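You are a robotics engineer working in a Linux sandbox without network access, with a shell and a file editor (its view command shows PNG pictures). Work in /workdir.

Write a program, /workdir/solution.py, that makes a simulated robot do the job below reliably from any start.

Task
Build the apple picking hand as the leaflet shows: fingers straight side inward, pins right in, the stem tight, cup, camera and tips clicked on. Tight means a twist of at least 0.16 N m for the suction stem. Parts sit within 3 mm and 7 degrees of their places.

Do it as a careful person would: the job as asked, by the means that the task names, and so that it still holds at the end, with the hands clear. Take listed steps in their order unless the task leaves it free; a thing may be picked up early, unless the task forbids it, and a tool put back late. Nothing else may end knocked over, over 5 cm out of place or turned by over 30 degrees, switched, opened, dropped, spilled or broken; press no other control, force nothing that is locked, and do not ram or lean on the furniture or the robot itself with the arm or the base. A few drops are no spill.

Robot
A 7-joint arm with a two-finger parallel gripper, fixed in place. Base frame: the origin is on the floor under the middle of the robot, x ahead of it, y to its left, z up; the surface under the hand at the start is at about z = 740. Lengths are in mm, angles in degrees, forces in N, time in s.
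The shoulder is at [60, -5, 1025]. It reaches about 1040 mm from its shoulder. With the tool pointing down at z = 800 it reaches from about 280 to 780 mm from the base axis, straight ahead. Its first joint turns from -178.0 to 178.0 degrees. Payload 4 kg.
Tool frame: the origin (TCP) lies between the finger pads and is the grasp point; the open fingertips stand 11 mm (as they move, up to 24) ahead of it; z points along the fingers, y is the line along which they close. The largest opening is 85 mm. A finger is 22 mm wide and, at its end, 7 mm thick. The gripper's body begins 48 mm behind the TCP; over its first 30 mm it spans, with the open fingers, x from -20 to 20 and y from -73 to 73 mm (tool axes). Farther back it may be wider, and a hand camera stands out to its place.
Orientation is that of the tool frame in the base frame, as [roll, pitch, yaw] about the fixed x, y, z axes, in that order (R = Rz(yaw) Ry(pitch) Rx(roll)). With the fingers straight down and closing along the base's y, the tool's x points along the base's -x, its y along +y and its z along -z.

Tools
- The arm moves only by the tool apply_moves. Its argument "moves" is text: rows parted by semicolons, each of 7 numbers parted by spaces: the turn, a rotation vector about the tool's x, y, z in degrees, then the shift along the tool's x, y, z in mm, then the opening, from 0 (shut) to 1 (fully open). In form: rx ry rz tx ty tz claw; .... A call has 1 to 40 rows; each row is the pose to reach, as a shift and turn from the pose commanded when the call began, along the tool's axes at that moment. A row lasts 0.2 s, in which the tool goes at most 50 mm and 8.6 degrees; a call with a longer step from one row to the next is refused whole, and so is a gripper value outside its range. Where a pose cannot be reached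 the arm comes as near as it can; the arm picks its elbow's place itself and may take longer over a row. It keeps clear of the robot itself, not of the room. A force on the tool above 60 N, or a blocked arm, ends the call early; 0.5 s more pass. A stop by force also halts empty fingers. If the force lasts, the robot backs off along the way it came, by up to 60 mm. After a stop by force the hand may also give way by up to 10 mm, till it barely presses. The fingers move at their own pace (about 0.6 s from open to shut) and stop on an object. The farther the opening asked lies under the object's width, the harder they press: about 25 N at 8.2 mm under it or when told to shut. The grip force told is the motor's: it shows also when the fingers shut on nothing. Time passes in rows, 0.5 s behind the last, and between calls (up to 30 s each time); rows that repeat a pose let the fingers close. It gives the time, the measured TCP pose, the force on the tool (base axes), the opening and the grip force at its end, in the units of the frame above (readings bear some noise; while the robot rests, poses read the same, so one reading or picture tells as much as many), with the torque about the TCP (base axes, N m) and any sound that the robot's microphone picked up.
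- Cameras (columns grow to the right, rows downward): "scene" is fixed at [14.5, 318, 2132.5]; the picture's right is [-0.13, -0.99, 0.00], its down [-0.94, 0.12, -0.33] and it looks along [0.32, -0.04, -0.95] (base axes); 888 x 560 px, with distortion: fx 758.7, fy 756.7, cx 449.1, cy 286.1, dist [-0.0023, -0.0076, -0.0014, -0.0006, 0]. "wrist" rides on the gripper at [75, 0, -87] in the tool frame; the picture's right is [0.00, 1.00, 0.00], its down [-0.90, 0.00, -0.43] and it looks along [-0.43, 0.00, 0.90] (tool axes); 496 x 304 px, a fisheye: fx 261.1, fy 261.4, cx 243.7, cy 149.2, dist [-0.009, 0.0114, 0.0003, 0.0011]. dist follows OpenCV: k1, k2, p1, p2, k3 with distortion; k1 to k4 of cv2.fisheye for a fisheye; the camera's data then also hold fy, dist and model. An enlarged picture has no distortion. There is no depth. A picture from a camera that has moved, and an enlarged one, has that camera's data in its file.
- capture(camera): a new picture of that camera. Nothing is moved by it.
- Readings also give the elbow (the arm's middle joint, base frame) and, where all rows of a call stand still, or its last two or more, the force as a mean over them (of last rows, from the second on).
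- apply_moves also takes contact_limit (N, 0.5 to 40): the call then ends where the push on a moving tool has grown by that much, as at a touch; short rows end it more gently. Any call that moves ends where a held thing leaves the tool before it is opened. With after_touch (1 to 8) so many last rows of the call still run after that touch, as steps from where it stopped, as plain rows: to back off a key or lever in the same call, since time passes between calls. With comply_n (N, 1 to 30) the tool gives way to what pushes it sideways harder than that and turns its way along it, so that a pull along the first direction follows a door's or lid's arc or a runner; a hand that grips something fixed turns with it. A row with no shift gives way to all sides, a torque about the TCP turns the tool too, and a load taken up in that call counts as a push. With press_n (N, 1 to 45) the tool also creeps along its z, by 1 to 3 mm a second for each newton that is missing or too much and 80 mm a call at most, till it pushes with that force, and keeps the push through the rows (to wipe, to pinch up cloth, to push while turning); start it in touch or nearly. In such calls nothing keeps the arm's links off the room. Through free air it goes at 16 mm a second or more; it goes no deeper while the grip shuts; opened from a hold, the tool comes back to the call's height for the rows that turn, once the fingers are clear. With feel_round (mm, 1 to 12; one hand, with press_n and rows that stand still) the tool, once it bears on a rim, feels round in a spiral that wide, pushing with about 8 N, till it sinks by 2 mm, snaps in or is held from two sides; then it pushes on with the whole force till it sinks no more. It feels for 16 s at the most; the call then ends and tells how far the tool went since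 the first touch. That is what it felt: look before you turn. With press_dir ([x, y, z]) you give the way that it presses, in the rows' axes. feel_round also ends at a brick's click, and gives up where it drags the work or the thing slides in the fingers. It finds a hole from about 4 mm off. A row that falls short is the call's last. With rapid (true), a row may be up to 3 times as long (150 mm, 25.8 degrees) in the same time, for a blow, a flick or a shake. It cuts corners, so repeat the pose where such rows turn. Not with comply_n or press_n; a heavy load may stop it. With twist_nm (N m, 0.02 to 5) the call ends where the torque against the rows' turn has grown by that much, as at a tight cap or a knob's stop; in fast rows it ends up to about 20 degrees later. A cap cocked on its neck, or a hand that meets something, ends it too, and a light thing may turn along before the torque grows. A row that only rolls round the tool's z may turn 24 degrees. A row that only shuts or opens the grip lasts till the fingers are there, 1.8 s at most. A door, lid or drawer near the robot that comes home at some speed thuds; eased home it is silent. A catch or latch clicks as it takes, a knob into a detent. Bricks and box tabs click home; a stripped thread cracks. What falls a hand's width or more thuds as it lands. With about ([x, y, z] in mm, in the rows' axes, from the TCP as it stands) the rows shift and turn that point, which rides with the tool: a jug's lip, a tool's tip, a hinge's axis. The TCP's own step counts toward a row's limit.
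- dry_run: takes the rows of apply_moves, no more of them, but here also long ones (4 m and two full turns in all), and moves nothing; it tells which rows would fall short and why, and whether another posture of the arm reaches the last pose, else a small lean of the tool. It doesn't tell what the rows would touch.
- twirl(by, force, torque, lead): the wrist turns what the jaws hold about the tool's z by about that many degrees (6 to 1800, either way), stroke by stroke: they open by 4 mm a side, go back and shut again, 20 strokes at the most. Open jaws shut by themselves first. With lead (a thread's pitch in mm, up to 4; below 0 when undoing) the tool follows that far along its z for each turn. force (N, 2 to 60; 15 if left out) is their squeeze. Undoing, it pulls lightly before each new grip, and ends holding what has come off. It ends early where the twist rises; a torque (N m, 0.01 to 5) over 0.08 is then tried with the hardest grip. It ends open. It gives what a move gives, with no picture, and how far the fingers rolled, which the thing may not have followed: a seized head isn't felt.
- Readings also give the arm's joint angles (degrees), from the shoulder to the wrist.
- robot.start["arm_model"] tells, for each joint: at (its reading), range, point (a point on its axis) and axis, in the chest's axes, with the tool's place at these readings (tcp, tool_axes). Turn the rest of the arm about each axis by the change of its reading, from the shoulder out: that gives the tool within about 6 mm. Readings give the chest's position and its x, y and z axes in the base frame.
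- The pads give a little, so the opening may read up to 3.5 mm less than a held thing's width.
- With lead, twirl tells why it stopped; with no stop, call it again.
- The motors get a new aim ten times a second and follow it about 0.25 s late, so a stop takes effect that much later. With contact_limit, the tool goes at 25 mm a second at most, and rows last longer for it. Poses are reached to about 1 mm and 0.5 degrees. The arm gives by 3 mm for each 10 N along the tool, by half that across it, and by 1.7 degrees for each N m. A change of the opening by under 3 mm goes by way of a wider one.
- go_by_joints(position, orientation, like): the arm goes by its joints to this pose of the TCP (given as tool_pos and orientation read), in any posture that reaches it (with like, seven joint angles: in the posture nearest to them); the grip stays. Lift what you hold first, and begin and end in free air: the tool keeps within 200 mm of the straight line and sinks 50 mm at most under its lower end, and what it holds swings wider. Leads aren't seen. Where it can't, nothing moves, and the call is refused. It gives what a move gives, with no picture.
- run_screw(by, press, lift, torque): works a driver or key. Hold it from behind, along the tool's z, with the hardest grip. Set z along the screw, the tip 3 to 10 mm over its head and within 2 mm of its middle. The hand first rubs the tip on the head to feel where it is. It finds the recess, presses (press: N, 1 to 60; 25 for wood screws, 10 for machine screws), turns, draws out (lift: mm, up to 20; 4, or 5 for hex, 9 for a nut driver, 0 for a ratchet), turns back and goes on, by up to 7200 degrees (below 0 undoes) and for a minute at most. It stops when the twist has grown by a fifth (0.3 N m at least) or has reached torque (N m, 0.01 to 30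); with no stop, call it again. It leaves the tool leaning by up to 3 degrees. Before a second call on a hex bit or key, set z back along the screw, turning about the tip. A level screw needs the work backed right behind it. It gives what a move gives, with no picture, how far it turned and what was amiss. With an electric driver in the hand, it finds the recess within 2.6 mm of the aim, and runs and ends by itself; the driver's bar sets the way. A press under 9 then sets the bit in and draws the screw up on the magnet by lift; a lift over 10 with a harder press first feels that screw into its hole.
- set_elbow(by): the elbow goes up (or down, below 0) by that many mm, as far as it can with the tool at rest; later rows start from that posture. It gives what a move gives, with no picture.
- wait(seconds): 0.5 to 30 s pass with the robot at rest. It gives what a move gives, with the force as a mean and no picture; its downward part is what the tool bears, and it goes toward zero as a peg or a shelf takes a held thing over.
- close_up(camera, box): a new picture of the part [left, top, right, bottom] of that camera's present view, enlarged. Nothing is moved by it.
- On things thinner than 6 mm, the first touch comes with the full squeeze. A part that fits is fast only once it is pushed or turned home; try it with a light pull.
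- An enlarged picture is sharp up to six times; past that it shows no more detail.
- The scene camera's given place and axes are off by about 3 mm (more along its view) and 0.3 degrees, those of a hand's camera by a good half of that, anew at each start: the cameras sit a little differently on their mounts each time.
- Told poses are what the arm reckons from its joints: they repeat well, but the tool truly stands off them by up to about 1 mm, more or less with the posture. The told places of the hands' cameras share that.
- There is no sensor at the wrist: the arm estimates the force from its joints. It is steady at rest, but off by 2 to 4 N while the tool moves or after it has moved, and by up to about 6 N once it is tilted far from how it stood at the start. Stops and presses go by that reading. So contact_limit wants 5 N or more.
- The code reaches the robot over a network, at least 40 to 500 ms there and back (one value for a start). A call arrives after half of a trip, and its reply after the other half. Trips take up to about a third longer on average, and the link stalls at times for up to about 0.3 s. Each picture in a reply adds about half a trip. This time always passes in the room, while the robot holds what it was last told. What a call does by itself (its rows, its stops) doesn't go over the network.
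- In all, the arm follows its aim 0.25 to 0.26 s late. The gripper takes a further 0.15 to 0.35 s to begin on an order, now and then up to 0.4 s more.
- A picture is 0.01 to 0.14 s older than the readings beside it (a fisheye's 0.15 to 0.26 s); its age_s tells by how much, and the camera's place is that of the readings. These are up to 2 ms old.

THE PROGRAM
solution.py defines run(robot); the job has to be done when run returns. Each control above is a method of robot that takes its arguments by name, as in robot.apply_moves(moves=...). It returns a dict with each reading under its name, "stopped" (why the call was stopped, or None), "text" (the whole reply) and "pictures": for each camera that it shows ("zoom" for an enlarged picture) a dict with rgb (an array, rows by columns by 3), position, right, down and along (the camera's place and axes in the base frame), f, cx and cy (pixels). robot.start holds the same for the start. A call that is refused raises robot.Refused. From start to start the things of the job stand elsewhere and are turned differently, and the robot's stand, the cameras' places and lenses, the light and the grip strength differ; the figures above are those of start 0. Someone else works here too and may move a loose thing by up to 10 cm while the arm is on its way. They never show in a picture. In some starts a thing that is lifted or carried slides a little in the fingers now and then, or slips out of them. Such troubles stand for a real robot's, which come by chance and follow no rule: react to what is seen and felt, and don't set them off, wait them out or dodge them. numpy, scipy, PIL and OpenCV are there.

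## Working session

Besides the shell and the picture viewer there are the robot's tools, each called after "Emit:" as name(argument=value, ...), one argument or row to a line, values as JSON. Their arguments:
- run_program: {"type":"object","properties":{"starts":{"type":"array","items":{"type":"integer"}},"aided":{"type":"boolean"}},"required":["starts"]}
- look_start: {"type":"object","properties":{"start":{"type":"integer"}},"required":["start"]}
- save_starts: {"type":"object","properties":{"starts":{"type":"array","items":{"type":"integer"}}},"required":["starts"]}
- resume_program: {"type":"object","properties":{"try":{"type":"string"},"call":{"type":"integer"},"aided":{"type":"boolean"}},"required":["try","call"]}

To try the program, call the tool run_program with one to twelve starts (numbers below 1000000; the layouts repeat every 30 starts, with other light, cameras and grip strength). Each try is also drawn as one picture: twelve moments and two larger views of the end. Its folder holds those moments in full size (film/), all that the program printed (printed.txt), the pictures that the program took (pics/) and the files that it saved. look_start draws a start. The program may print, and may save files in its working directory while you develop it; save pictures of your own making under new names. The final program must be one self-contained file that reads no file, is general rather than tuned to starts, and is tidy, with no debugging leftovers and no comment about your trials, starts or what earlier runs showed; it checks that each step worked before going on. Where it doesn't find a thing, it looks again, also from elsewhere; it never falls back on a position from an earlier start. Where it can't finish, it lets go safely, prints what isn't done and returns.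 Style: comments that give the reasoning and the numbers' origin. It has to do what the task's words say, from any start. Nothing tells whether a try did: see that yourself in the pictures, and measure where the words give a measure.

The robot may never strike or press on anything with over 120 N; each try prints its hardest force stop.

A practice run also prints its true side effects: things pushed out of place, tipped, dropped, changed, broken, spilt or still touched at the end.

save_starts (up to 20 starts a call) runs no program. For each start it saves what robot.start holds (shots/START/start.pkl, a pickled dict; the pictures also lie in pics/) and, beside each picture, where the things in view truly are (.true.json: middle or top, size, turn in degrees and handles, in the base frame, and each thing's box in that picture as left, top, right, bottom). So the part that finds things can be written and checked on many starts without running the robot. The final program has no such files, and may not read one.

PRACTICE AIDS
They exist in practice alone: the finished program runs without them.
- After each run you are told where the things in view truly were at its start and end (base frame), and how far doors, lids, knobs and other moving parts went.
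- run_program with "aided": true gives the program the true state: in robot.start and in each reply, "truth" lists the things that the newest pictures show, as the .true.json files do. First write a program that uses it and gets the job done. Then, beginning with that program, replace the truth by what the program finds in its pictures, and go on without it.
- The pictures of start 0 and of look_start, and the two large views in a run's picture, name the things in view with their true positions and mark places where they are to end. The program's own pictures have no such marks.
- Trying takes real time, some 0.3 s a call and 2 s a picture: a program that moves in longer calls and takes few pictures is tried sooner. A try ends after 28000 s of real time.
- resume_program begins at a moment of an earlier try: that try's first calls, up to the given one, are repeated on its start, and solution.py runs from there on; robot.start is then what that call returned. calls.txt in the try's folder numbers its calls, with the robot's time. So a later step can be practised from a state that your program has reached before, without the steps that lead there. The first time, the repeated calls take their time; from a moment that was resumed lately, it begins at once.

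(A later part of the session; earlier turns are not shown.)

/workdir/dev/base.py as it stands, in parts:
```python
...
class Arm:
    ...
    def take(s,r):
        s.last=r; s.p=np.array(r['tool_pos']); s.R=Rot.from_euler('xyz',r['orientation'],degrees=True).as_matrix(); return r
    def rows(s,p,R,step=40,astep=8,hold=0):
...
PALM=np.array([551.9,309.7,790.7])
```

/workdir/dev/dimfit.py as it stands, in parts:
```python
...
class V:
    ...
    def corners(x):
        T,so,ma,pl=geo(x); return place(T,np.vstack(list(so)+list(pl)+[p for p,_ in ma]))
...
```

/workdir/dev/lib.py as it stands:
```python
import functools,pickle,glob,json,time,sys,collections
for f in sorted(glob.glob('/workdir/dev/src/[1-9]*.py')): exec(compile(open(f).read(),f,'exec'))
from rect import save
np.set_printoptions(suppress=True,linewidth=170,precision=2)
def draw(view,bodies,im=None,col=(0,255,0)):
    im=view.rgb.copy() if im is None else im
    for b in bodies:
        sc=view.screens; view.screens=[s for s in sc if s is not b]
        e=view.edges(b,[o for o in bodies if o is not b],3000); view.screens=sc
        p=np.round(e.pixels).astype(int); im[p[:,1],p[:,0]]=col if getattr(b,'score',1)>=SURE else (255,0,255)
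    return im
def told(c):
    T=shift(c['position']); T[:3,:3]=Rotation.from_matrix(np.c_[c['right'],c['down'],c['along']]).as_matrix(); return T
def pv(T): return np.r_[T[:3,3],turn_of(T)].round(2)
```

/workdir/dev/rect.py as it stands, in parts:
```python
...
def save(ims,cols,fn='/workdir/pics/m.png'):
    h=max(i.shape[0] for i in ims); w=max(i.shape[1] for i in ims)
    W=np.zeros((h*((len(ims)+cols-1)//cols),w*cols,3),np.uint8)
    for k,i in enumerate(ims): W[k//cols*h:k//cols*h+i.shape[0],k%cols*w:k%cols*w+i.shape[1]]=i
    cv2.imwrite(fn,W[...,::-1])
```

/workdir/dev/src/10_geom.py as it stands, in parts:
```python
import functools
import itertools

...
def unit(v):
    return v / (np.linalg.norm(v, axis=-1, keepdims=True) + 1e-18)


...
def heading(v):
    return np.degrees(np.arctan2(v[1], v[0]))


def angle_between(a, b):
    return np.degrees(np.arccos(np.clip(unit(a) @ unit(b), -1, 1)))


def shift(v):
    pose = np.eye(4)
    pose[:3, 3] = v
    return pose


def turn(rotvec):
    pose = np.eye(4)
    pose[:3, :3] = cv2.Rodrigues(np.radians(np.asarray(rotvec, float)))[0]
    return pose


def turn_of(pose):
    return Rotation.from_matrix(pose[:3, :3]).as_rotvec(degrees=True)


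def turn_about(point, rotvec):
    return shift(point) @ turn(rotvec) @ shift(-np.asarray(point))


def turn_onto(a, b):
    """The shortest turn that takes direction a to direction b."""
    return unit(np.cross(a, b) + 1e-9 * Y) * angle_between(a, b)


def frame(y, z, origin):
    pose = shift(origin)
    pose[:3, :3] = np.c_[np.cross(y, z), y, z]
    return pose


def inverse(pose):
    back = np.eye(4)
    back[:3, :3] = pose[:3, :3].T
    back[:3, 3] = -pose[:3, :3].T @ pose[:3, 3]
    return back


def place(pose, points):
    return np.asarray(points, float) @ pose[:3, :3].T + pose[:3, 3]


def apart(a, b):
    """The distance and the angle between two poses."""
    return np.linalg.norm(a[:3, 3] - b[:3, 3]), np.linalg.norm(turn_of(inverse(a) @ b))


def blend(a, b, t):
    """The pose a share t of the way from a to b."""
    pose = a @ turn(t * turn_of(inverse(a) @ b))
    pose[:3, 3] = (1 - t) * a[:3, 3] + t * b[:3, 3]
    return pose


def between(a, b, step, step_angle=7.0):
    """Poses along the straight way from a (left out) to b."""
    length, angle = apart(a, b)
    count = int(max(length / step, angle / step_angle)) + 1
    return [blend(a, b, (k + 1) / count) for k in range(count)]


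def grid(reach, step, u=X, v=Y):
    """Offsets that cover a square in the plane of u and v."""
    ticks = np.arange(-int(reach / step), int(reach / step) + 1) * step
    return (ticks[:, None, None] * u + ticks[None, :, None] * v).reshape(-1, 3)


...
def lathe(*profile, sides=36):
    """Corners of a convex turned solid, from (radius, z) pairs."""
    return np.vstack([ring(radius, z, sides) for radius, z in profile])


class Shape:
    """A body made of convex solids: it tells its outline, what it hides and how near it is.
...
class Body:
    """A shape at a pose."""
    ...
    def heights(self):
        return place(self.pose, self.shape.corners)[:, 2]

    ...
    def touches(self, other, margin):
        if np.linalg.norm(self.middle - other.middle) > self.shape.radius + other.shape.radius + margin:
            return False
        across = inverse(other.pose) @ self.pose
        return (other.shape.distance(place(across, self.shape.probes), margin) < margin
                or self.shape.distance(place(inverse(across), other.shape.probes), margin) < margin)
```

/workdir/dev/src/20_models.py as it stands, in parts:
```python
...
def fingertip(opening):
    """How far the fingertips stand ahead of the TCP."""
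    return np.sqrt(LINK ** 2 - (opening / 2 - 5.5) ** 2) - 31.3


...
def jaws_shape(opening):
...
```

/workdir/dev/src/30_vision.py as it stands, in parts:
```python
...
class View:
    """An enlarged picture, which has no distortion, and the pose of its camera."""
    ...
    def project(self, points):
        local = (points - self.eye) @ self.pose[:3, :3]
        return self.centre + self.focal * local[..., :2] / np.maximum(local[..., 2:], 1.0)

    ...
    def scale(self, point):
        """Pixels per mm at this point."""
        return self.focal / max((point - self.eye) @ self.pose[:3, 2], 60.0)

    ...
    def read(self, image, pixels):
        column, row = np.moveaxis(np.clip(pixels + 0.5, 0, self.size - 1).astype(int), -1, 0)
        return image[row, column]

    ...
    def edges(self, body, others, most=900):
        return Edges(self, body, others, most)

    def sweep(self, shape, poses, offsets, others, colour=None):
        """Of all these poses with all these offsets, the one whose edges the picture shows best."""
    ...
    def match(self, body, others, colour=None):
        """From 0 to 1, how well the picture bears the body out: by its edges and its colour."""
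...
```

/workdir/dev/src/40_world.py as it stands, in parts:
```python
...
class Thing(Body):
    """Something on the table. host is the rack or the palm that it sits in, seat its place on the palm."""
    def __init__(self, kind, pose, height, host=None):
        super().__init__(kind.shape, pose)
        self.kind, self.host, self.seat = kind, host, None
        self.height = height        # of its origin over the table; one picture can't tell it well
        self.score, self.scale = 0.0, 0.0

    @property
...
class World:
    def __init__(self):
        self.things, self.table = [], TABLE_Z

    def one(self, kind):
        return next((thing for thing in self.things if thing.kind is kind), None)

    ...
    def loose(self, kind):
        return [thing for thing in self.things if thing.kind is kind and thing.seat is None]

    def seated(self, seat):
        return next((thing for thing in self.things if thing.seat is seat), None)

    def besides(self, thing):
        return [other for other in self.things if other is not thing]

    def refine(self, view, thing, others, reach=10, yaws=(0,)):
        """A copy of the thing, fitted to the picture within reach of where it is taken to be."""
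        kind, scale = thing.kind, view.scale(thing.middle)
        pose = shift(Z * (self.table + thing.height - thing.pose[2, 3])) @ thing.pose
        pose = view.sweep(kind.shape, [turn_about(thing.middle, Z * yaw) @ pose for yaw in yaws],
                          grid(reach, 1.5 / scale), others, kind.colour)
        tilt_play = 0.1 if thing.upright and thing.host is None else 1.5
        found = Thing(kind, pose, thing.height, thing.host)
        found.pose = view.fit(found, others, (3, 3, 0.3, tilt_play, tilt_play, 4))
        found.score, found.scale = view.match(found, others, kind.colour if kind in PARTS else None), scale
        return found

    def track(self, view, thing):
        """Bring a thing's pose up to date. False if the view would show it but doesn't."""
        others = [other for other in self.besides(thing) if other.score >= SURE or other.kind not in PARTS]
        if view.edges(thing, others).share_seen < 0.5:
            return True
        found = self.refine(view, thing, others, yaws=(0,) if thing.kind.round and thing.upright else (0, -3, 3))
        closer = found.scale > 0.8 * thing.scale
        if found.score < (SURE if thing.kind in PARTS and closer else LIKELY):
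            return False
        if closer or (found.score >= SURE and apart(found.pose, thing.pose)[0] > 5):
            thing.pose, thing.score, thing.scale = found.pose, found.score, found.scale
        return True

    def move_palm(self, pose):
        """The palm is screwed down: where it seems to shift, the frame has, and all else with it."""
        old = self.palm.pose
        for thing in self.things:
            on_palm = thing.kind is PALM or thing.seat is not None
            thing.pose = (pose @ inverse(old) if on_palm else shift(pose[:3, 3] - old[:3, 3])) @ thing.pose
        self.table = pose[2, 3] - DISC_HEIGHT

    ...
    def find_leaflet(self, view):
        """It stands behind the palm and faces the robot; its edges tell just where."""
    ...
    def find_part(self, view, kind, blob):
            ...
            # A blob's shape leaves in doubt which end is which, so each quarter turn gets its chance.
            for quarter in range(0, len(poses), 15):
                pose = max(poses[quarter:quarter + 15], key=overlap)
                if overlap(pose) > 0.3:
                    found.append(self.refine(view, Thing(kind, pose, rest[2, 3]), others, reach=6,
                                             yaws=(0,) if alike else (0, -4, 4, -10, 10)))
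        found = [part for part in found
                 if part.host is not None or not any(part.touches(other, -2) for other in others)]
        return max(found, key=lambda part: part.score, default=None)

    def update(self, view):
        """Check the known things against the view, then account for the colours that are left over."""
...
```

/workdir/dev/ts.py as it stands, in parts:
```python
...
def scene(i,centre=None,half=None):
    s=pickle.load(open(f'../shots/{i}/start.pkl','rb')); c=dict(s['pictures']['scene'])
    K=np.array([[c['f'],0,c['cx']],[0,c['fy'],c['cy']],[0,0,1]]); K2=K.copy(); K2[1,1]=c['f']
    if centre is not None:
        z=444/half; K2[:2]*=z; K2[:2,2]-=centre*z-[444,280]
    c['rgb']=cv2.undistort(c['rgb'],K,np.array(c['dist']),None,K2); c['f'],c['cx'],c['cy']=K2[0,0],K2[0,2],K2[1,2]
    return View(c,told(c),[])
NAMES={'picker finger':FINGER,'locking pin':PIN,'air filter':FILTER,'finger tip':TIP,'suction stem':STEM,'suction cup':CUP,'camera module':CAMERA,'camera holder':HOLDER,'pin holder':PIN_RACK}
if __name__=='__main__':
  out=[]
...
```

```bash
cd /workdir/dev && python3 - <<'E'
s=open('src/40_world.py').read()
s=s.replace('''        pose = view.sweep(kind.shape, [turn_about''','''        others = others + [Body(kind.content.shape, pose @ slot) for slot in kind.slots]
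        pose = view.sweep(kind.shape, [turn_about''')
s=s.replace('''        return max(found, key=lambda part: part.score, default=None)
''','''        # Where the picture is too coarse to tell, a part most likely stands as it was put out.
        return max(found, key=lambda part: part.score + 0.12 * (part.pose[2, 2] > 0.98) / part.scale, default=None)
''')
s=s.replace('''        self.score, self.scale = 0.0, 0.0
''','''        self.score, self.scale = 0.0, 0.0       # how well and at how many pixels per mm it was seen
        self.view = None                        # the view that last showed it
''')
s=s.replace('''else None), scale
''','''else None), scale
        found.view = view
''')
s=s.replace("thing.pose, thing.score, thing.scale = found.pose, found.score, found.scale","thing.pose, thing.score, thing.scale, thing.view = found.pose, found.score, found.scale, view")
open('src/40_world.py','w').write(s)
E
cat > src/50_arm.py <<'E'


# --------------------------------------------------------------------------------------
# The arm.
# --------------------------------------------------------------------------------------
SHOULDER = np.array([60.0, 0.0, 1025.0])
UPPER_ARM, FOREARM, HAND = 420.8, 314.4, 309.5      # between the joints, from the arm model
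FULL_OPENING = 85.0
GIVE = np.array([0.15, 0.15, 0.3])                  # mm per N along the tool's axes, as told
OUTWARD_DOWN = frame(-Y, -Z, np.zeros(3))           # fingers down, camera away from the robot
WIDE = (104, 10, 384, 290)                          # boxes of the hand camera: the surroundings,
NEAR = (144, 60, 344, 260)                          # and the held part with its seat


class Trouble(Exception):
    """A step didn't go as planned; a fresh look and another try may mend it."""


def wrist_of(poses):
    """The wrist's centre as seen from the shoulder."""
    return poses[..., :3, 3] - HAND * poses[..., :3, 2] - SHOULDER


def dot(a, b):
    return (a * b).sum(axis=-1)


def twist(poses, axis, zero):
    """How far the tool is rolled from direction zero once its z is swung onto axis."""
    x, z = poses[..., :3, 0], poses[..., :3, 2]
    x = x - (z + axis) * (dot(x, axis) / (1.000001 + dot(z, axis)))[..., None]
    return np.degrees(np.arctan2(dot(x, np.cross(zero, axis)), dot(x, zero)))


def outward(points):
    return unit((points - SHOULDER) * (1, 1, 0))


def roll_of(poses):
    """The camera's bearing: 0 is away from the robot. The last joint can't take it through 180."""
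    return twist(poses, -Z, outward(poses[..., :3, 3]))


def upright_tool(point, roll):
    return shift(point) @ turn(Z * (heading(point - SHOULDER) + roll)) @ OUTWARD_DOWN


def strain(poses):
    """How awkward tool poses are for the arm with its elbow up; infinite near a joint's limit."""
    z, wrist = poses[..., :3, 2], wrist_of(poses)
    span, out = np.linalg.norm(wrist, axis=-1), unit(wrist * (1, 1, 0))
    at_wrist = np.arccos(np.clip((FOREARM ** 2 + span ** 2 - UPPER_ARM ** 2) / (2 * FOREARM * span), -1, 1))
    dip = (np.arcsin(wrist[..., 2] / span) - at_wrist)[..., None]
    forearm, side = out * np.cos(dip) + Z * np.sin(dip), np.cross(Z, out)
    above = np.cross(forearm, side)
    fifth = np.degrees(np.arctan2(dot(z, side), np.maximum(np.abs(dot(z, above)), 0.3)))
    sixth = np.degrees(np.arccos(np.clip(dot(z, forearm), -1, 1)))
    seventh = np.maximum(np.abs(twist(poses, forearm, above) + fifth), np.abs(roll_of(poses)))
    tilt = np.degrees(np.arccos(np.clip(-z[..., 2], -1, 1)))
    radius = np.linalg.norm(wrist[..., :2], axis=-1)
    cost = np.zeros(span.shape)
    # Each measure: where it begins to cost, the excess that costs 1, and where it is ruled out.
    for measure, easy, dear, limit in ((seventh, 115, 30, 168), (sixth, 100, 8, 113), (tilt, 0, 30, 63),
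                                       (span, 680, 20, 716), (-span, -310, 25, -265), (-radius, -250, 30, -200)):
        cost += np.where(measure > limit, np.inf, (np.maximum(measure - easy, 0) / dear) ** 2)
    return cost


def within_reach(pose):
    """The pose, leant about its TCP as far as it takes to keep the elbow a little bent."""
    side = np.cross(Z, outward(pose[:3, 3]))
    for _ in range(60):
        if np.linalg.norm(wrist_of(pose)) <= 717:
            break
        pose = turn_about(pose[:3, 3], -side) @ pose
    return pose


def crossing(a, b):
    """Poses from a (left out) to b that go round the shoulder and never turn the camera past the robot.

    The tool passes through upright halfway, so that the wrist's joints don't wind up over time.
    """
    ends = []
    for pose in (a, b):
        arm = pose[:3, 3] - SHOULDER
        lean = turn_of(turn(-Z * heading(arm)) @ pose @ inverse(turn(Z * roll_of(pose)) @ OUTWARD_DOWN))
        ends.append([heading(arm), np.hypot(*arm[:2]), arm[2], roll_of(pose), *lean])
    straighten = min(1.0, apart(a, b)[1] / 60)
    way = [a]
    for t in np.linspace(0, 1, 121)[1:]:
        bearing, radius, height, roll, *lean = np.array([1 - t, t]) @ ends
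        lean = np.array(lean) * (1 - straighten * np.sin(np.pi * t))
        way.append(within_reach(shift(SHOULDER) @ turn(Z * bearing) @ shift((radius, 0, height))
                                @ turn(lean) @ turn(Z * roll) @ OUTWARD_DOWN))
    rows = [a]
    for pose, following in zip(way[1:], way[2:]):
        length, angle = apart(rows[-1], following)
        if length > 40 or angle > 7:
            rows += between(rows[-1], pose, 40)
    return (rows + between(rows[-1], b, 40))[1:]


def hand_bodies(tool, opening):
    return [Body(jaws_shape(round(opening)), tool), Body(WRIST, tool)]


LIMB = Shape([lathe((65, -65), (65, UPPER_ARM + 65), sides=12)], spacing=50)


class Arm:
    """The robot in terms of poses. Rows count from the commanded pose, which is kept in aim."""

    def __init__(self, robot):
        self.robot, self.sounds = robot, []
        self.note(robot.start)
        self.aim, self.opening, self.tare = self.pose, min(self.width, FULL_OPENING), self.force
        self.mount = inverse(self.pose) @ self.camera_pose(robot.start['pictures']['wrist'])

    @staticmethod
    def camera_pose(picture):
        pose = shift(picture['position'])
        pose[:3, :3] = Rotation.from_matrix(np.c_[picture['right'], picture['down'], picture['along']]).as_matrix()
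        return pose

    def note(self, reply):
        self.pose = shift(reply['tool_pos'])
        self.pose[:3, :3] = Rotation.from_euler('xyz', reply['orientation'], degrees=True).as_matrix()
        self.width, self.force = reply['grip_width'], np.array(reply['ft_force'], float)
        self.joints, self.elbow = np.array(reply['joint angles']), np.array(reply['elbow'])
        if reply.get('heard'):
            self.sounds.append(str(reply['heard']))

    def call(self, control, **arguments):
        try:
            reply = getattr(self.robot, control)(**arguments)
        except self.robot.Refused as refusal:
            raise Trouble(f'{control} was refused: {refusal}') from None
        self.note(reply)
        return reply

    def reckon_aim(self):
        """After the robot has moved by itself: the aim is off the pose by the arm's give under its load."""
        load = (self.force - self.tare) @ self.pose[:3, :3]
        self.aim = self.pose @ shift(-GIVE * load)

    def rows(self, poses):
        steps = [inverse(self.aim) @ pose for pose in poses]
        return ';'.join(' '.join(f'{n:.3f}' for n in (*turn_of(step), *step[:3, 3], self.opening / FULL_OPENING))
                        for step in steps)

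    def follow(self, poses, **limits):
        """Go through the poses, a row each. Gives the reason if the robot stopped short."""
        poses = [*poses, poses[-1]]
        for first in range(0, len(poses), 20):      # 20 rows keep a call's turn under half a turn
            rows = poses[first:first + 20]
            stopped = self.call('apply_moves', moves=self.rows(rows), **limits)['stopped']
            if stopped:
                self.reckon_aim()
                return stopped
            self.aim = rows[-1]
        return None

    def move(self, poses, **limits):
        """Follow poses through free air."""
        stopped = self.follow(poses, **limits)
        if stopped:
            raise Trouble(f'the arm was stopped: {stopped}')
        # Friction leaves the tool up to 0.5 mm off its aim at random; what is left is my own error.
        length, angle = apart(self.aim, self.pose)
        self.aim, self.tare = blend(self.aim, self.pose, 1.0 if length > 1.5 or angle > 1 else 0.5), self.force

    def go(self, goal, step=25.0, **limits):
        self.move(between(self.aim, goal, step), **limits)

    def grip(self, opening):
        self.opening = float(np.clip(opening, 0, FULL_OPENING))
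        self.follow([self.aim])

    def press(self, direction, force, **options):
        """Push along a direction of the base frame, then take the load off without drawing back."""
        self.call('apply_moves', moves=self.rows([self.aim] * 8), press_n=force,
                  press_dir=[float(n) for n in direction @ self.aim[:3, :3]], **options)
        self.reckon_aim()
        pressed = self.pose
        self.follow(between(self.aim, pressed, 5))
        return pressed

    def unwind(self, point):
        """Go by the joints to point, fingers down, in the posture that strain assumes."""
        wrist = wrist_of(upright_tool(point, 0))
        span = np.linalg.norm(wrist)
        at_shoulder = np.arccos((UPPER_ARM ** 2 + span ** 2 - FOREARM ** 2) / (2 * UPPER_ARM * span))
        second = np.degrees(np.arccos(wrist[2] / span) - at_shoulder)
        fourth = np.degrees(np.arccos((span ** 2 - UPPER_ARM ** 2 - FOREARM ** 2) / (2 * UPPER_ARM * FOREARM)))
        roll = np.clip(self.joints[6], -120, 120)
        angles = Rotation.from_matrix(upright_tool(point, roll)[:3, :3]).as_euler('xyz', degrees=True)
        like = (heading(wrist), second, 0, fourth, 0, 180 - second - fourth, roll)
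        self.call('go_by_joints', position=[float(n) for n in point], orientation=[float(n) for n in angles],
                  like=[float(n) for n in like])
        self.aim, self.tare = self.pose, self.force

    @property
    def wound_up(self):
        """Whether the elbow has drifted to one side, or the wrist has turned over."""
        side = unit(np.cross(Z, wrist_of(self.pose)))
        return abs((self.elbow - SHOULDER) @ side) > 120 or abs(self.joints[2]) > 80 or abs(self.joints[4]) > 130

    def hand_view(self, box):
        picture = self.call('close_up', camera='wrist', box=list(box))['pictures']['zoom']
        return View(picture, self.pose @ self.mount, hand_bodies(self.pose, self.width)[:1])

    def scene_view(self, box):
        picture = self.call('close_up', camera='scene', box=[int(n) for n in box])['pictures']['zoom']
        limbs = [Body(LIMB, shift(self.elbow) @ turn(turn_onto(Z, end - self.elbow)))
                 for end in (SHOULDER, SHOULDER + wrist_of(self.pose))]
        return View(picture, self.camera_pose(picture), hand_bodies(self.pose, self.width) + limbs)

    def calibrate_camera(self):
        """The hand camera sits a few mm off its told place; the pads in its picture show by how much."""
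        view = self.hand_view(WIDE)
        view.screens, jaws = [], Body(jaws_shape(round(self.width, 1)), self.pose)
        right, down, along = view.pose[:3, :3].T
        start = view.sweep(jaws.shape, [shift(along * depth) @ jaws.pose for depth in range(-6, 7, 2)],
                           grid(6, 0.4, right, down), [])
        jaws.pose = view.fit(jaws, [], (2, 2, 3, 0.1, 0.1, 0.15), view.pose, start)
        if view.match(jaws, []) < SURE:
            return False
        self.mount = inverse(jaws.pose) @ view.pose
        return True
E
cat > src/60_plan.py <<'E'


# --------------------------------------------------------------------------------------
# Planning: a grasp has to suit both where the part is and where it goes.
# --------------------------------------------------------------------------------------
STAND_OFF = 50.0        # the hand waits this far back from a grasp: clear of the part, which is mid-picture
MARGINS = (6.0, 2.0)    # from loose neighbours: roomy if it can be had, else twice the error of a look
SNUG = 1.2              # from the table and from what the part sits in, which are measured closely
LEANS = (0, 10, 20, 30, 40, 50, 60, 70, 80, 90)

# A place for a part: its pose there, the ways out (lists of shifts), what it sits in, its seat.
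Berth = collections.namedtuple('Berth', 'pose exits host seat')
# The part's pose in the tool frame, its width between the pads, and how poor a hold that is.
Grasp = collections.namedtuple('Grasp', 'hold width cost')
# The tool's pose at a berth, the part's way out, and how wide the jaws may open there.
Visit = collections.namedtuple('Visit', 'berth tool exit opening cost')


@functools.lru_cache(maxsize=None)
def grasps_of(kind):
    """All ways to hold a part: the hand leans about the line along which the pads close."""
    grasps = []
    for (number, (grip, width, floor)), lean, side, across, rise in itertools.product(
            enumerate(kind.grips), LEANS, (1, -1), (11, 7.5, 4.5), (0, 3, 7)):
        if lean == 0 and (side < 0 or across < 11):
            continue
        sin, cos = np.sin(np.radians(lean)) + 1e-9, np.cos(np.radians(lean)) + 1e-9
        # The pads' leading corner reaches past the part's axis by across, and the axis leaves the
        # pads, by their end or by their side, at the grip's floor.
        abreast = np.array([side * (11 - across * cos), 0, fingertip(width) - across * sin])
        inside = min(across * sin / cos, (22 - across * cos) / sin)
        hold = frame(Y, np.array([side * sin, 0, -cos]), abreast) @ shift(-Z * (inside + floor + rise))
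        grasps.append(Grasp(hold @ inverse(grip), width, 0.3 * number + (11 - across) ** 2 / 20 + rise / 3))
    return grasps


def socket_berth(kind, pose, host, seat=None):
    """A part leaves a seat or a slot along its axis; a pin must also clear the finger's bulge."""
    depth = (host.kind if seat is None else kind).depth + (14 if kind is PIN else 8)
    return Berth(pose, [[pose[:3, 2] * depth]], host, seat)


class Planner:
    def __init__(self, world, arm):
        self.world, self.arm = world, arm

    def clear(self, bodies, obstacles, margin, host=None):
        def room(thing):
            return min(margin, SNUG) if host is not None and host in (thing, thing.host) else margin

        return (all(body.heights.min() > self.world.table + min(margin, SNUG) for body in bodies)
                and not any(body.touches(thing, room(thing)) for body in bodies for thing in obstacles))

    def table_berth(self, pose):
        """From the table a part goes straight up, or first out from under the palm's rim."""
        away = unit((pose[:3, 3] - self.world.palm.pose[:3, 3]) * (1, 1, 0))
        return Berth(pose, [[30 * Z]] + [[3 * Z + out * away, 30 * Z + out * away] for out in (15, 35)], None, None)

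    def berth_of(self, part):
        if part.host is None:
            return self.table_berth(part.pose)
        return socket_berth(part.kind, part.pose, part.host, part.seat)

    def seat_pose(self, kind, seat):
        """A tip's seat is its finger's stud, which the play in the socket lets stand up to 3 mm off."""
        if kind is TIP:
            number = next(n for n, other in enumerate(TIP.seats) if other is seat)
            return self.world.seated(FINGER.seats[number]).pose @ inverse(FINGER.seats[number]) @ seat
        return self.world.palm.pose @ seat

    def free_spots(self, obstacles):
        """The two roomiest spots within easy reach. Lying between things, they are on the table."""
        middles = np.array([thing.middle for thing in obstacles if thing.score >= SURE or thing.kind not in PARTS])
        spots = np.vstack([(a + b) / 2 for a, b in itertools.combinations([*middles, *self.world.vacated], 2)]
                          + self.world.vacated) * (1, 1, 0) + Z * self.world.table
        taken = np.vstack([place(thing.pose, thing.shape.probes[::3]) for thing in obstacles])
        room = np.linalg.norm(spots[:, None, :2] - taken[:, :2], axis=2).min(axis=1)
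        merit = np.minimum(room, 110) - 0.2 * np.abs(np.linalg.norm((spots - SHOULDER)[:, :2], axis=1) - 520)
        return spots[np.argsort(-merit)[:2]]

    def destinations(self, kind, obstacles, part=None):
        """Lists of berths, the best first: the seats, then places from which a new grasp does better."""
        yield [socket_berth(kind, self.seat_pose(kind, seat), self.world.palm, seat)
               for seat in kind.seats if self.world.seated(seat) in (None, part)]
        for rack in (thing for thing in obstacles if thing.kind.content is kind):
            slots = sorted((rack.pose @ slot for slot in rack.kind.slots),
                           key=lambda pose: np.linalg.norm(pose[:3, 3] - SHOULDER))
            for pose in slots:
                if part is not None and apart(pose, part.pose)[0] < 10:
                    break
                if not any(other.kind is kind and apart(pose, other.pose)[0] < 20 for other in obstacles):
                    yield [socket_berth(kind, pose, rack)]
        spots = self.free_spots(obstacles)
        for rest in kind.rests:
            # A lying part is best laid with its top toward the robot, whence the hand can lean in.
            yaws = (0,) if kind.round and rest[2, 2] > 0.98 else (120, 180, 240)
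            fall = 0 if rest[2, 2] > 0.98 else 3
            yield [self.table_berth(shift(spot + fall * Z)
                                    @ turn(Z * (heading(spot - SHOULDER) + yaw - heading(rest[:3, 2]))) @ rest)
                   for spot in spots for yaw in yaws]

    def options(self, kind, grasp, berths):
        """(cost, berth, tool pose) for all the poses within the arm's range, the cheapest first."""
        if not berths:
            return []
        tools = np.array([berth.pose for berth in berths])[:, None] @ kind.twins @ inverse(grasp.hold)
        lifted = np.array([shift(berth.exits[0][-1]) for berth in berths])[:, None] @ tools
        costs = np.max([strain(poses) for poses in (tools, tools @ shift(-STAND_OFF * Z), lifted)], axis=0)
        # The root makes a plan stick once the hand has turned to it.
        costs += 0.3 * np.linalg.norm(tools[..., :3, :3] - self.arm.pose[:3, :3], axis=(-1, -2)) ** 0.5
        return sorted(((costs[at], berths[at[0]], tools[at]) for at in zip(*np.nonzero(np.isfinite(costs)))),
                      key=lambda option: option[0])

    def visit(self, kind, grasp, options, obstacles, margin, budget=np.inf):
        """The first of the options at which the hand, open or holding the part, comes and goes freely."""
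        def and_above(pose):
            return [pose] + [within_reach(shift(Z * up) @ pose) for up in (35, 70, 110, 150)]

        def hand_clear(poses, opening):
            return all(self.clear(hand_bodies(pose, opening), obstacles, margin, berth.host) for pose in poses)

        def exit_clear(exit):
            poses = [shift(exit[0] / 2) @ tool, shift(exit[0]) @ tool, *and_above(shift(exit[-1]) @ tool)]
            in_the_way = [thing for thing in obstacles if berth.host is None or berth.host not in (thing, thing.host)]
            return hand_clear(poses, grasp.width) and not any(
                Body(kind.shape, pose @ grasp.hold).touches(thing, margin - 3) for pose in poses for thing in in_the_way)

        for cost, berth, tool in options:
            if cost >= budget:
                break
            if not hand_clear([tool], grasp.width):
                continue
            way_in = [tool, tool @ shift(-Z * STAND_OFF / 2), *and_above(tool @ shift(-Z * STAND_OFF))]
            spare = next((spare for spare in (16, 8) if hand_clear(way_in, grasp.width + spare)), None)
            exit = spare and next((exit for exit in berth.exits if exit_clear(exit)), None)
            if exit:
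                return Visit(berth, tool, exit, grasp.width + spare, cost)
        return None

    def pick(self, part):
        """The grasp, and the visit to the part, that take it to its seat or at least a step nearer."""
        kind, obstacles = part.kind, self.world.besides(part)
        starts = [(grasp, self.options(kind, grasp, [self.berth_of(part)])) for grasp in grasps_of(kind)]
        starts = [(grasp, here) for grasp, here in starts if here]

        @functools.lru_cache(maxsize=None)
        def fetch(number, margin):
            return self.visit(kind, *starts[number], obstacles, margin)

        for berths in self.destinations(kind, obstacles, part):
            ends = [self.options(kind, grasp, berths) for grasp, _ in starts]
            # A tight fit costs as much as leaning by 35 degrees at both ends.
            bounds = sorted((grasp.cost + here[0][0] + there[0][0] + 3 * tight, number, tight)
                            for number, ((grasp, here), there) in enumerate(zip(starts, ends)) if there
                            for tight in (0, 1))
            best, least = None, np.inf
            for bound, number, tight in bounds:
                if bound >= least:
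                    break
                grasp, first = starts[number][0], fetch(number, MARGINS[tight])
                if first:
                    spent = grasp.cost + first.cost + 3 * tight
                    second = self.visit(kind, grasp, ends[number], obstacles, MARGINS[tight], least - spent)
                    if second:
                        best, least = (grasp, first), spent + second.cost
            if best:
                return best
        raise Trouble(f'the hand has no room to take the {kind.name}')

    def put(self, kind, grasp):
        """The best visit for the held part. The last margin lets one that slid a little still go in."""
        for berths in self.destinations(kind, self.world.things):
            options = self.options(kind, grasp, berths)
            for margin in (*MARGINS, -1.5):
                visit = self.visit(kind, grasp, options, self.world.things, margin)
                if visit:
                    return visit
        raise Trouble(f'there is no room to put the {kind.name} down')

    def route(self, goal, opening, load=()):
        """Poses that take the hand, with the bodies in load (tool frame), up, across and down to goal."""
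        def bodies(tool):
            return hand_bodies(tool, opening) + [Body(body.shape, tool @ body.pose) for body in load]

        def raised(tool, floor):
            return within_reach(shift(Z * max(0, floor - min(body.heights.min() for body in bodies(tool)))) @ tool)

        start, things = self.arm.aim, self.world.things
        length, angle = apart(start, goal)
        direct = between(start, goal, 15)
        if length < 8 and angle < 6:
            return direct
        if length < 140 and angle < 35 and all(self.clear(bodies(pose), things, 5) for pose in direct):
            return direct
        # Loose things may have been moved unseen, so the hand crosses above the tallest of them.
        lowest = max([self.world.table + 45] + [thing.heights.max() for thing in things
                                                if thing.kind not in (PALM, LEAFLET) and thing.seat is None]) + 18
        for floor in lowest + np.arange(0, 260, 25):
            up, over = raised(start, floor), raised(goal, floor)
            across = crossing(up, over)
            halves = [blend(a, b, 0.5) for a, b in zip([up, *across], across)]
            if all(self.clear(bodies(pose), things, 12) for pose in across + halves):
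                return between(start, up, 25) + across + between(over, goal, 25)
        raise Trouble('there is no clear way for the hand')
E
cat > src/70_task.py <<'E'


# --------------------------------------------------------------------------------------
# The job.
# --------------------------------------------------------------------------------------
TOUCH = 7.0         # N: just over the force reading's error in motion
PRESS = 14.0        # N: enough for the clicks; from about 20 N the parts slide between the pads
SHOVE = 25.0        # N: with the shut fingers, for a part that stands proud
HOME = 1.2          # mm: a part this near its seat is in; the task allows 3
ASKEW = 5.0         # degrees: the task allows 7
TIGHT = 0.22        # N m: a good third over the 0.16 that is asked for
PITCH = 1.5         # mm a turn, of the stem's thread


class Builder:
    def __init__(self, robot):
        self.arm, self.world = Arm(robot), World()
        self.planner = Planner(self.world, self.arm)
        scene = robot.start['pictures']['scene']
        self.whole_scene = View(scene, Arm.camera_pose(scene), [])
        self.scene_error = np.zeros(3)
        self.kind = self.grasp = None       # of what the hand holds

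    # ---- getting about and looking ----

    def travel(self, goal):
        arm = self.arm
        load = [Body(self.kind.shape, self.grasp.hold)] if self.grasp else []
        for fell_short in (False, True):
            if fell_short or (arm.wound_up and apart(arm.pose, goal)[0] > 140):
                self.unwind(load)
            arm.move(self.planner.route(goal, arm.width, load))
            length, angle = apart(arm.pose, goal)
            if length < 6 and angle < 3:
                return
        raise Trouble('the arm fell short of its goal')

    def unwind(self, load=()):
        """Put the arm's posture right. The hand may swing for that, so it first rises over the leaflet."""
        point = (SHOULDER + 420 * outward(self.arm.pose[:3, 3])) * (1, 1, 0) + Z * (self.world.table + 340)
        above = within_reach(shift(Z * (point[2] - self.arm.pose[2, 3])) @ self.arm.aim)
        self.arm.move(between(self.arm.aim, above, 40))
        self.arm.unwind(point)

    def look(self):
        view = self.arm.hand_view(WIDE)
        self.sight_palm(view)
        self.world.update(view)
        return view

    def sight_palm(self, view):
        pose = self.world.sight_palm(view)
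        if pose is not None:
            self.world.move_palm(pose)

    def hover(self, point, height=170, roll=None):
        """Go above a point, which the hand camera then has near the middle of its picture."""
        roll = np.clip(roll_of(self.arm.pose), -120, 120) if roll is None else roll
        radius = np.clip(np.linalg.norm((point - SHOULDER)[:2]), 290, 800)
        for up in range(height, 420, 25):
            spot = (SHOULDER + radius * outward(point)) * (1, 1, 0) + Z * (self.world.table + up)
            pose = within_reach(upright_tool(spot, roll))
            if self.planner.clear(hand_bodies(pose, FULL_OPENING), self.world.things, 20):
                break
        self.travel(pose)
        if self.arm.opening < 50:
            self.arm.grip(60)

    def scene_view(self, point, half_width):
        whole = self.whole_scene
        half = np.minimum(half_width * whole.scale(point) * whole.size / whole.size[0], whole.size / 2)
        centre = np.clip(whole.project(point), half, whole.size - half)
        view = self.arm.scene_view((*(centre - half), *(centre + half)))
        view.pose = shift(self.scene_error) @ view.pose
        return view

    def lookouts(self, near):
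        """Points from above which the hand camera covers the table, the nearest first."""
        points = [SHOULDER + place(turn(Z * (heading(near - SHOULDER) + bearing)), radius * X)
                  for radius, bearings in ((450, (-50, 0, 50)), (720, (-45, -15, 15, 45))) for bearing in bearings]
        return sorted(points, key=lambda point: np.linalg.norm((point - self.arm.pose[:3, 3])[:2]))

    def find_palm(self):
        """Find the palm with either camera and measure it from above with the hand's."""
        def views():
            yield self.scene_view(self.arm.pose[:3, 3], 2000), True
            for point in self.lookouts(self.arm.pose[:3, 3]):
                self.hover(point, 320, roll=0)
                yield self.scene_view(point, 2000), True
                yield self.arm.hand_view(WIDE), False

        world = self.world
        for view, from_scene in views():
            guess = world.find_palm(view)
            if guess is None:
                continue
            # The leaflet isn't known yet; it is 265 mm high, and its foot is 130 mm or more off the palm.
            for roll in (90, -90):
                self.hover(guess.middle, 320, roll * np.sign(roll_of(self.arm.pose) + 1e-6))
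                self.hover(guess.middle, 170)
                palm = self.arm.calibrate_camera() and world.find_palm(close := self.arm.hand_view(WIDE))
                if palm:
                    world.things.append(palm)
                    measured = world.sight_palm(close, height_play=3)
                    world.move_palm(palm.pose if measured is None else measured)
                    self.scene_error = (palm.pose - guess.pose)[:3, 3] * from_scene
                    return
        raise Trouble('the palm was not found')

    def step_aside(self, side):
        """Draw the arm back and to one side, out of the scene camera's way."""
        bearing = heading(self.world.palm.middle - SHOULDER) + side * 50
        self.hover(SHOULDER + place(turn(Z * bearing), 300 * X), 320)

    def overlook(self):
        self.world.update(self.scene_view(self.world.palm.middle, 520))

    def survey(self):
        self.unwind()
        self.find_palm()
        world = self.world
        self.hover(world.palm.middle, 320)
        away = -np.sign(np.cross(world.palm.middle - SHOULDER, self.whole_scene.eye - SHOULDER)[2])
        self.sides = (away, -away)
        for side in self.sides:
            self.step_aside(side)
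            leaflet, known = world.find_leaflet(self.scene_view(world.palm.middle, 900)), world.one(LEAFLET)
            if known is None or leaflet.score > known.score:
                world.things = world.besides(known) + [leaflet]
            self.overlook()
            if leaflet.score > 0.5 and all(world.one(kind) for kind in (FINGER_RACK, PIN_RACK, HOLDER)):
                return

    def locate(self, kind):
        """A loose part of this kind that the hand camera has just seen from above."""
        def leads():
            yield
            near = self.arm.pose[:3, 3]
            self.hover(near, 220)
            yield self.look()
            for side in self.sides:
                self.step_aside(side)
                yield self.overlook()
            for roll in (-90, 90):
                self.hover(self.world.palm.middle, 220, roll)
                yield self.look()
            for point in self.lookouts(self.world.palm.middle):
                self.hover(point, 250, roll=0)
                yield self.look()

        visited = []
        for _ in leads():
            while True:
                def visits(part):
                    return sum(np.linalg.norm(part.middle - spot) < 25 for spot in visited)

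                # Nearer parts go first: that leaves room to lean the hand toward the farther ones.
                parts = sorted((part for part in self.world.loose(kind) if visits(part) < 3),
                               key=lambda part: (part.score < SURE, np.linalg.norm(part.middle - SHOULDER)))
                if not parts:
                    break
                self.hover(parts[0].middle, roll=(None, -110, 110)[visits(parts[0])])
                visited.append(parts[0].middle)
                view = self.look()
                seen = [part for part in self.world.loose(kind) if part.view is view and part.score >= SURE]
                if seen:
                    return min(seen, key=lambda part: np.linalg.norm(part.middle - visited[-1]))
        raise Trouble(f'no {kind.name} was found')

    # ---- taking a part ----

    def take(self, part):
        arm, kind = self.arm, part.kind
        for _ in range(5):
            grasp, visit = self.planner.pick(part)
            ready = visit.tool @ shift(-STAND_OFF * Z)
            length, angle = apart(arm.pose, ready)
            if length < 7 and angle < 5:
                break
            arm.grip(visit.opening)
            self.travel(ready)
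            self.look()
            if part not in self.world.things:
                near = [other for other in self.world.loose(kind) if np.linalg.norm(other.middle - part.middle) < 15]
                if not near:
                    raise Trouble(f'the {kind.name} is no longer where it was')
                part = near[0]
        else:
            raise Trouble(f'the looks at the {kind.name} do not agree')
        if arm.opening != visit.opening:
            arm.grip(visit.opening)
        arm.go(ready)
        arm.go(visit.tool, step=5, contact_limit=TOUCH + 2)
        closing = arm.pose
        arm.grip(0)
        if not -4 < arm.width - grasp.width < 3:        # the pads give by up to 3.5 mm
            arm.grip(visit.opening)
            raise Trouble(f'the jaws did not close on the {kind.name}')
        # The pads centre the part between them and square it up; along them it stays as it stood.
        slip = (inverse(closing) @ visit.tool)[:3, 3] * (1, 0, 1)
        self.kind, self.grasp = kind, Grasp(shift(slip) @ grasp.hold, grasp.width, 0)
        self.world.things.remove(part)
        if part.host is None:
            self.world.vacated.append(part.middle)
        for offset in visit.exit:
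            arm.go(shift(offset) @ closing, step=6)

    def check_grip(self):
        if self.arm.width < self.grasp.width - 7:
            self.grasp = None
            raise Trouble(f'the {self.kind.name} slipped out of the fingers')

    def sight_held(self, view):
        """Measure how the part sits in the jaws: it can slide along the pads and turn between them."""
        kind, tool = self.kind, self.arm.pose
        part, pads = Body(kind.shape, tool @ self.grasp.hold), tool @ shift(Z * (fingertip(self.grasp.width) - 8))
        others = [thing for thing in self.world.things if thing.seat is not None]
        as_taken = Body(kind.shape, view.fit(part, others, (0.4, 0.3, 0.3, 0.7, 1.5, 0.7), pads))
        start = view.sweep(kind.shape, [pads @ turn(Y * angle) @ inverse(pads) @ part.pose for angle in range(-30, 31, 3)],
                           grid(14, 0.6, tool[:3, 0], tool[:3, 2]), others, kind.colour)
        slid = Body(kind.shape, view.fit(part, others, (4, 0.3, 4, 0.7, 15, 0.7), pads, start))
        part = max((as_taken, 0.1), (slid, 0), key=lambda pair: view.match(pair[0], others) + pair[1])[0]
        self.grasp = self.grasp._replace(hold=inverse(tool) @ part.pose)
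        return part

    # ---- putting it in ----

    def sight_fingers(self, view):
        """A finger can lean by a degree or two in its socket."""
        for seat in FINGER.seats:
            finger = self.world.seated(seat)
            if finger and len(view.edges(finger, self.world.besides(finger)).points) > 100:
                finger.pose = view.fit(finger, self.world.besides(finger), (0.2, 0.2, 0.1, 0.7, 0.7, 0.7),
                                       finger.pose @ shift(10 * Z), reaches=(8, 5, 3, 2))

    def line_up(self):
        """Bring the held part before its berth, judging both by the same picture."""
        visit = self.planner.put(self.kind, self.grasp)
        self.travel(shift(visit.exit[-1] + 10 * unit(visit.exit[-1])) @ visit.tool)
        for _ in range(4):
            view = self.arm.hand_view(NEAR)
            self.check_grip()
            before = self.grasp.hold
            view.screens.append(self.sight_held(view))
            self.sight_palm(view)
            if self.kind is TIP:
                self.sight_fingers(view)
            visit = self.planner.put(self.kind, self.grasp)
            ready = shift(visit.exit[-1]) @ visit.tool
            length, angle = apart(self.arm.pose, ready)
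            self.travel(ready)
            if length < 14 and angle < 3 and apart(before, self.grasp.hold)[0] < 1.5:
                break
        return visit

    def insert(self, visit):
        """Slide the held part into its seat or slot. Gives how far it then stands proud, by the arm's pose."""
        arm, kind, axis = self.arm, self.kind, unit(visit.exit[0])
        depth = kind.depth if visit.berth.seat is not None else visit.berth.host.kind.depth
        # The stem goes no farther than the start of its thread.
        home = shift(axis * (6 if kind is STEM else 0)) @ visit.tool
        arm.go(shift(axis * (depth + 2)) @ visit.tool, step=4, contact_limit=TOUCH + 2)
        arm.sounds.clear()
        arm.follow(between(arm.aim, home, 2.5), contact_limit=TOUCH)
        force = 5 if kind is STEM or visit.berth.seat is None else PRESS
        proud = (arm.press(-axis, force) - home)[:3, 3] @ axis
        if proud > 3 and not self.clicked():
            proud = (arm.press(-axis, max(force, 9), feel_round=3) - home)[:3, 3] @ axis
        return 0.0 if self.clicked() else proud

    def clicked(self):
        return any('snap' in sound or 'click' in sound for sound in self.arm.sounds)

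    def let_go(self, opening):
        self.arm.grip(opening)
        self.grasp = None
        self.arm.go(self.arm.aim @ shift(-STAND_OFF * Z), step=12)

    def put(self):
        """Put the held part into a seat, or else down where it can be taken better. Gives the part."""
        arm, kind = self.arm, self.kind
        for _ in range(4):
            visit = self.line_up()
            berth = visit.berth
            if berth.host is None:
                for offset in reversed(visit.exit[:-1]):
                    arm.go(shift(offset) @ visit.tool, step=6)
                if arm.follow(between(arm.aim, visit.tool, 3), contact_limit=TOUCH):
                    arm.follow([arm.pose])
                break
            if self.insert(visit) < 3:
                break
            self.check_grip()
            arm.go(shift(visit.exit[-1]) @ visit.tool, step=6)
        else:
            raise Trouble(f'the {kind.name} does not go in')
        self.let_go(visit.opening)
        pose = visit.tool @ self.last_hold if False else berth.pose
        part = Thing(kind, pose, pose[2, 3] - self.world.table, berth.host)
        if berth.host is None:
            part.height -= part.heights.min() - self.world.table
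        part.seat, part.score = berth.seat, 1.0
        self.world.things.append(part)
        return part

    # ---- making sure ----

    def inspect(self, part):
        """Measure a part at its seat. Gives how far it stands proud, and how far it leans."""
        view, kind, others = self.arm.hand_view(NEAR), part.kind, self.world.besides(part)
        self.sight_palm(view)
        seat = self.planner.seat_pose(kind, part.seat)
        axis = seat[:3, 2]
        start = view.sweep(kind.shape, [shift(axis * out) @ seat for out in np.arange(0, kind.depth + 1, 0.7)],
                           grid(2 if kind in (FINGER, TIP) else 0.4, 0.4, seat[:3, 0], seat[:3, 1]), others, kind.colour)
        aside = 1.5 if kind is TIP else 0.15
        part.pose = view.fit(Body(kind.shape, seat), others, (aside, aside, 8, 1.5, 1.5, 1.5), seat, start)
        if view.match(part, others) < 0.45:
            self.world.things.remove(part)
            raise Trouble(f'the {kind.name} is not on its seat')
        return (part.pose - seat)[:3, 3] @ axis, angle_between(part.pose[:3, 2], axis)

    def reach_for(self, part, grasps):
        """Bring the hand to its stand-off at a seated part, for the first of these grasps that has room."""
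        berth = self.planner.berth_of(part)
        for margin, grasp in itertools.product(MARGINS, grasps):
            visit = self.planner.visit(part.kind, grasp, self.planner.options(part.kind, grasp, [berth]),
                                       self.world.besides(part), margin)
            if visit:
                self.arm.grip(visit.opening if grasp.width else 0)
                self.travel(visit.tool @ shift(-STAND_OFF * Z))
                self.arm.go(visit.tool, step=5, contact_limit=TOUCH + 2)
                return visit
        raise Trouble(f'the hand has no room at the {part.kind.name}')

    def shove(self, part):
        """Push a part home with the shut fingers: their ends for most, their side for a pin."""
        top, axis, end = part.shape.corners[:, 2].max() + 4, part.pose[:3, 2], fingertip(0)
        if part.kind is PIN:
            holds = [frame(Y, side * X, (-side * (11 + top), 0, end - 7)) for side in (1, -1)]
        else:
            holds = [frame(Y, -Z, (0, 0, end + top))]
        visit = self.reach_for(part, [Grasp(hold, 0, 0) for hold in holds])
        self.arm.follow(between(self.arm.aim, shift(-axis * (part.kind.depth + 4)) @ visit.tool, 2.5),
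                        contact_limit=TOUCH)
        self.arm.press(-axis, SHOVE)
        self.arm.go(visit.tool, step=6)
        self.arm.go(visit.tool @ shift(-STAND_OFF * Z))
        self.arm.grip(40)

    def tighten(self, stem):
        """Screw the stem down until the twist reaches TIGHT."""
        arm = self.arm
        seat = self.planner.seat_pose(STEM, stem.seat)
        stem.pose = shift(Z * (stem.pose - seat)[2, 3]) @ seat
        visit = self.reach_for(stem, grasps_of(STEM)[:1])
        arm.grip(0)
        arm.press(-Z, 5)
        for _ in range(3):
            stopped = arm.call('twirl', by=1080, force=15, torque=TIGHT, lead=PITCH)['stopped']
            if stopped:
                break
        arm.aim, arm.opening = arm.pose, arm.width
        self.let_go(visit.opening)
        return bool(stopped) and 'torque' in stopped

    def secure(self, part):
        """Check that a part is home, and see to it if it isn't."""
        kind = part.kind
        done = kind not in (STEM, CUP, CAMERA, TIP) or (kind is not STEM and self.clicked())
        for last in (False, False, True):
            proud, lean = self.inspect(part)
            if done and lean < ASKEW and (proud < HOME or (self.clicked() and proud < 3)):
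                return
            if last:
                break
            if kind is STEM:
                done = self.tighten(part)
            else:
                self.shove(part)
                done = True
        if proud > 2.5 or lean > 7 or not done:
            raise Trouble(f'the {kind.name} is {proud:.1f} mm proud, leans by {lean:.0f} degrees or is not fast')

    def back_off(self):
        """Get clear after trouble, the way the hand came."""
        if self.grasp and self.arm.width < self.grasp.width - 7:
            self.grasp = None
        self.arm.follow(between(self.arm.aim, self.arm.pose @ shift(-Z * (20 if self.grasp else STAND_OFF)), 10))

    def fit_one(self, kind):
        for _ in range(8):
            try:
                if self.grasp is None:
                    self.take(self.locate(kind))
                part = self.put()
                if part.seat is not None:
                    self.secure(part)
                    return
            except Trouble as trouble:
                print(f'Trying again, since {trouble}.')
                self.back_off()
        raise Trouble(f'a {kind.name} could not be fitted')

    def build(self):
        self.survey()
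        for kind in PARTS:
            for _ in kind.seats:
                self.fit_one(kind)
        self.hover(self.world.palm.middle, 260)


def run(robot):
    builder = Builder(robot)
    try:
        builder.build()
        print('The hand is built.')
    except Trouble as trouble:
        print(f'Stopped: {trouble}.')
E
python3 - <<'E'
s=open('src/10_geom.py').read()
s=s.replace("import functools\n","import collections\nimport functools\n"); open('src/10_geom.py','w').write(s)
s=open('src/40_world.py').read()
s=s.replace("""        self.things, self.table = [], TABLE_Z
""","""        self.things, self.table = [], TABLE_Z
        self.vacated = []       # spots of the table where parts have stood
"""); open('src/40_world.py','w').write(s)
E
cat > tp.py <<'E'
# offline planner check on the saved layouts
from ts import *
class FakeArm: pose=upright_tool(np.array([450,0,1000.]),0)
def screens(i):
    s=pickle.load(open(f'../shots/{i}/start.pkl','rb')); T=shift(s['tool_pos']); T[:3,:3]=Rotation.from_euler('xyz',s['orientation'],degrees=True).as_matrix(); e=np.array(s['elbow'])
    return hand_bodies(T,85)+[Body(LIMB, shift(e) @ turn(turn_onto(Z, end - e))) for end in (SHOULDER, SHOULDER + wrist_of(T))]
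def world(i):
    w=World(); v=scene(i); v.screens=screens(i); p=w.find_palm(v); w.things+=[p]; w.things+=[w.find_leaflet(v)]
    v=scene(i,v.project(p.middle),v.scale(p.middle)*520); v.screens=screens(i); w.update(v); return w,v
def tl(T): return '%d/%d'%(angle_between(T[:3,2],-Z),roll_of(T))
if __name__=='__main__':
  out=[]
  for i in eval(sys.argv[1]):
    w,v=world(i); out.append(draw(v,w.things)[40:520]); a=FakeArm(); pl=Planner(w,a); s=''; t0=time.time()
    cnt=collections.Counter(t.kind for t in w.things); odd={k.name:cnt[k] for k in (*PARTS,FINGER_RACK,PIN_RACK,HOLDER) if cnt[k]!=max(1,len(k.seats))}
    w.things=[t for t in w.things if t.score>=SURE or t.kind not in PARTS]
    for k in PARTS:
        s+=' | '+k.name[-4:]
        for n in range(6):
            L=sorted(w.loose(k),key=lambda p:np.linalg.norm(p.middle-SHOULDER))
            if not L or all(w.seated(x) for x in k.seats): break
            p=L[0]
            try:
                g,vi=pl.pick(p); w.things.remove(p); a.pose=a.aim=shift(vi.exit[-1])@vi.tool; v2=pl.put(k,g); r=pl.route(shift(v2.exit[-1])@v2.tool,g.width,[Body(k.shape,g.hold)]); a.pose=v2.tool
            except Trouble as e: s+=' FAIL '+str(e); break
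            q=Thing(k,v2.berth.pose,0,v2.berth.host); q.seat=v2.berth.seat; q.score=1; w.things.append(q)
            s+=f' {tl(vi.tool)}>{tl(v2.tool)}'+(f'c{g.cost:.1f}' if g.cost else '')+('' if q.seat is not None else '(REGRASP)')
        for x in k.seats:
            if not w.seated(x): q=Thing(k,w.palm.pose@x,0,w.palm); q.seat=x; q.score=1; w.things.append(q)
    print(i,'%.0fs'%(time.time()-t0),odd,s,flush=True)
  save(out[:6],2)
E
python3 tp.py "[8,12,13,7,11,10,0,1,2,3,4,5,6,9,14]"
```

```text
8 8s {'suction cup': 0}  | lter 0/-6>0/-5 | stem 0/-24>0/-35 |  cup | mera 0/50>0/-18 | nger 31/-14>30/15c3.0 21/-19>20/-111c0.9 21/-17>20/-7c0.9(REGRASP) 50/-6>50/-6c0.9(REGRASP) 50/-6>50/-6c0.9(REGRASP) 50/-6>50/-6c0.9(REGRASP) | pin 23/0>20/-23c1.0 23/3>24/109c1.0 3/-4>2/0(REGRASP) 2/0>2/0c0.6(REGRASP) 2/0>2/0c0.6(REGRASP) 2/0>2/0c0.6(REGRASP) |  tip 0/-11>0/-6 10/-24>10/-1 10/-28>10/-22
12 4s {'air filter': 2, 'suction stem': 0, 'suction cup': 0, 'pin': 1, 'pin rack': 0, 'camera holder': 0}  | lter 0/-20>0/-10 | stem |  cup | mera | nger 20/69>19/-11 30/-20>30/25c3.0 20/-23>20/-19c0.9(REGRASP) 9/-110>10/46c0.3 | pin 9/7>9/-11c4.4 |  tip 10/-16>9/-11 10/-33>9/-13 10/-28>9/-6
13 5s {'air filter': 0, 'finger': 1}  | lter | stem 0/-6>0/-14 |  cup 0/-3>0/-14 | mera 0/75>0/-13 | nger 29/10>30/21c3.0 | pin 36/-5>30/-17 13/2>9/112c2.3 12/6>17/-141c2.3 |  tip 0/-114>0/-106 0/-122>0/-100 10/111>10/116
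7 5s {'air filter': 4, 'camera': 2, 'finger tip': 4, 'finger rack': 0}  | lter 9/92>9/85 | stem 0/-1>0/-4 |  cup 0/12>0/-4 | mera 0/-39>0/-4 | nger FAIL the hand has no room to take the finger | pin 23/17>19/-5c1.0 13/21>9/121c2.3 13/25>17/-132c2.3 |  tip 0/-119>0/-113 0/-115>0/-50 0/-15>0/-1
11 6s {'air filter': 2, 'suction cup': 0, 'camera holder': 0}  | lter 49/4>49/-94 | stem 0/-89>0/-95 |  cup | mera 0/-100>0/-19 | nger 19/68>19/104 30/68>30/-23 21/-25>20/127c0.9 | pin 23/-2>20/-24c1.0 23/2>19/106c1.0 13/-7>17/-147c2.3 |  tip 0/-119>0/-91 0/-119>0/-112 0/-89>0/-83
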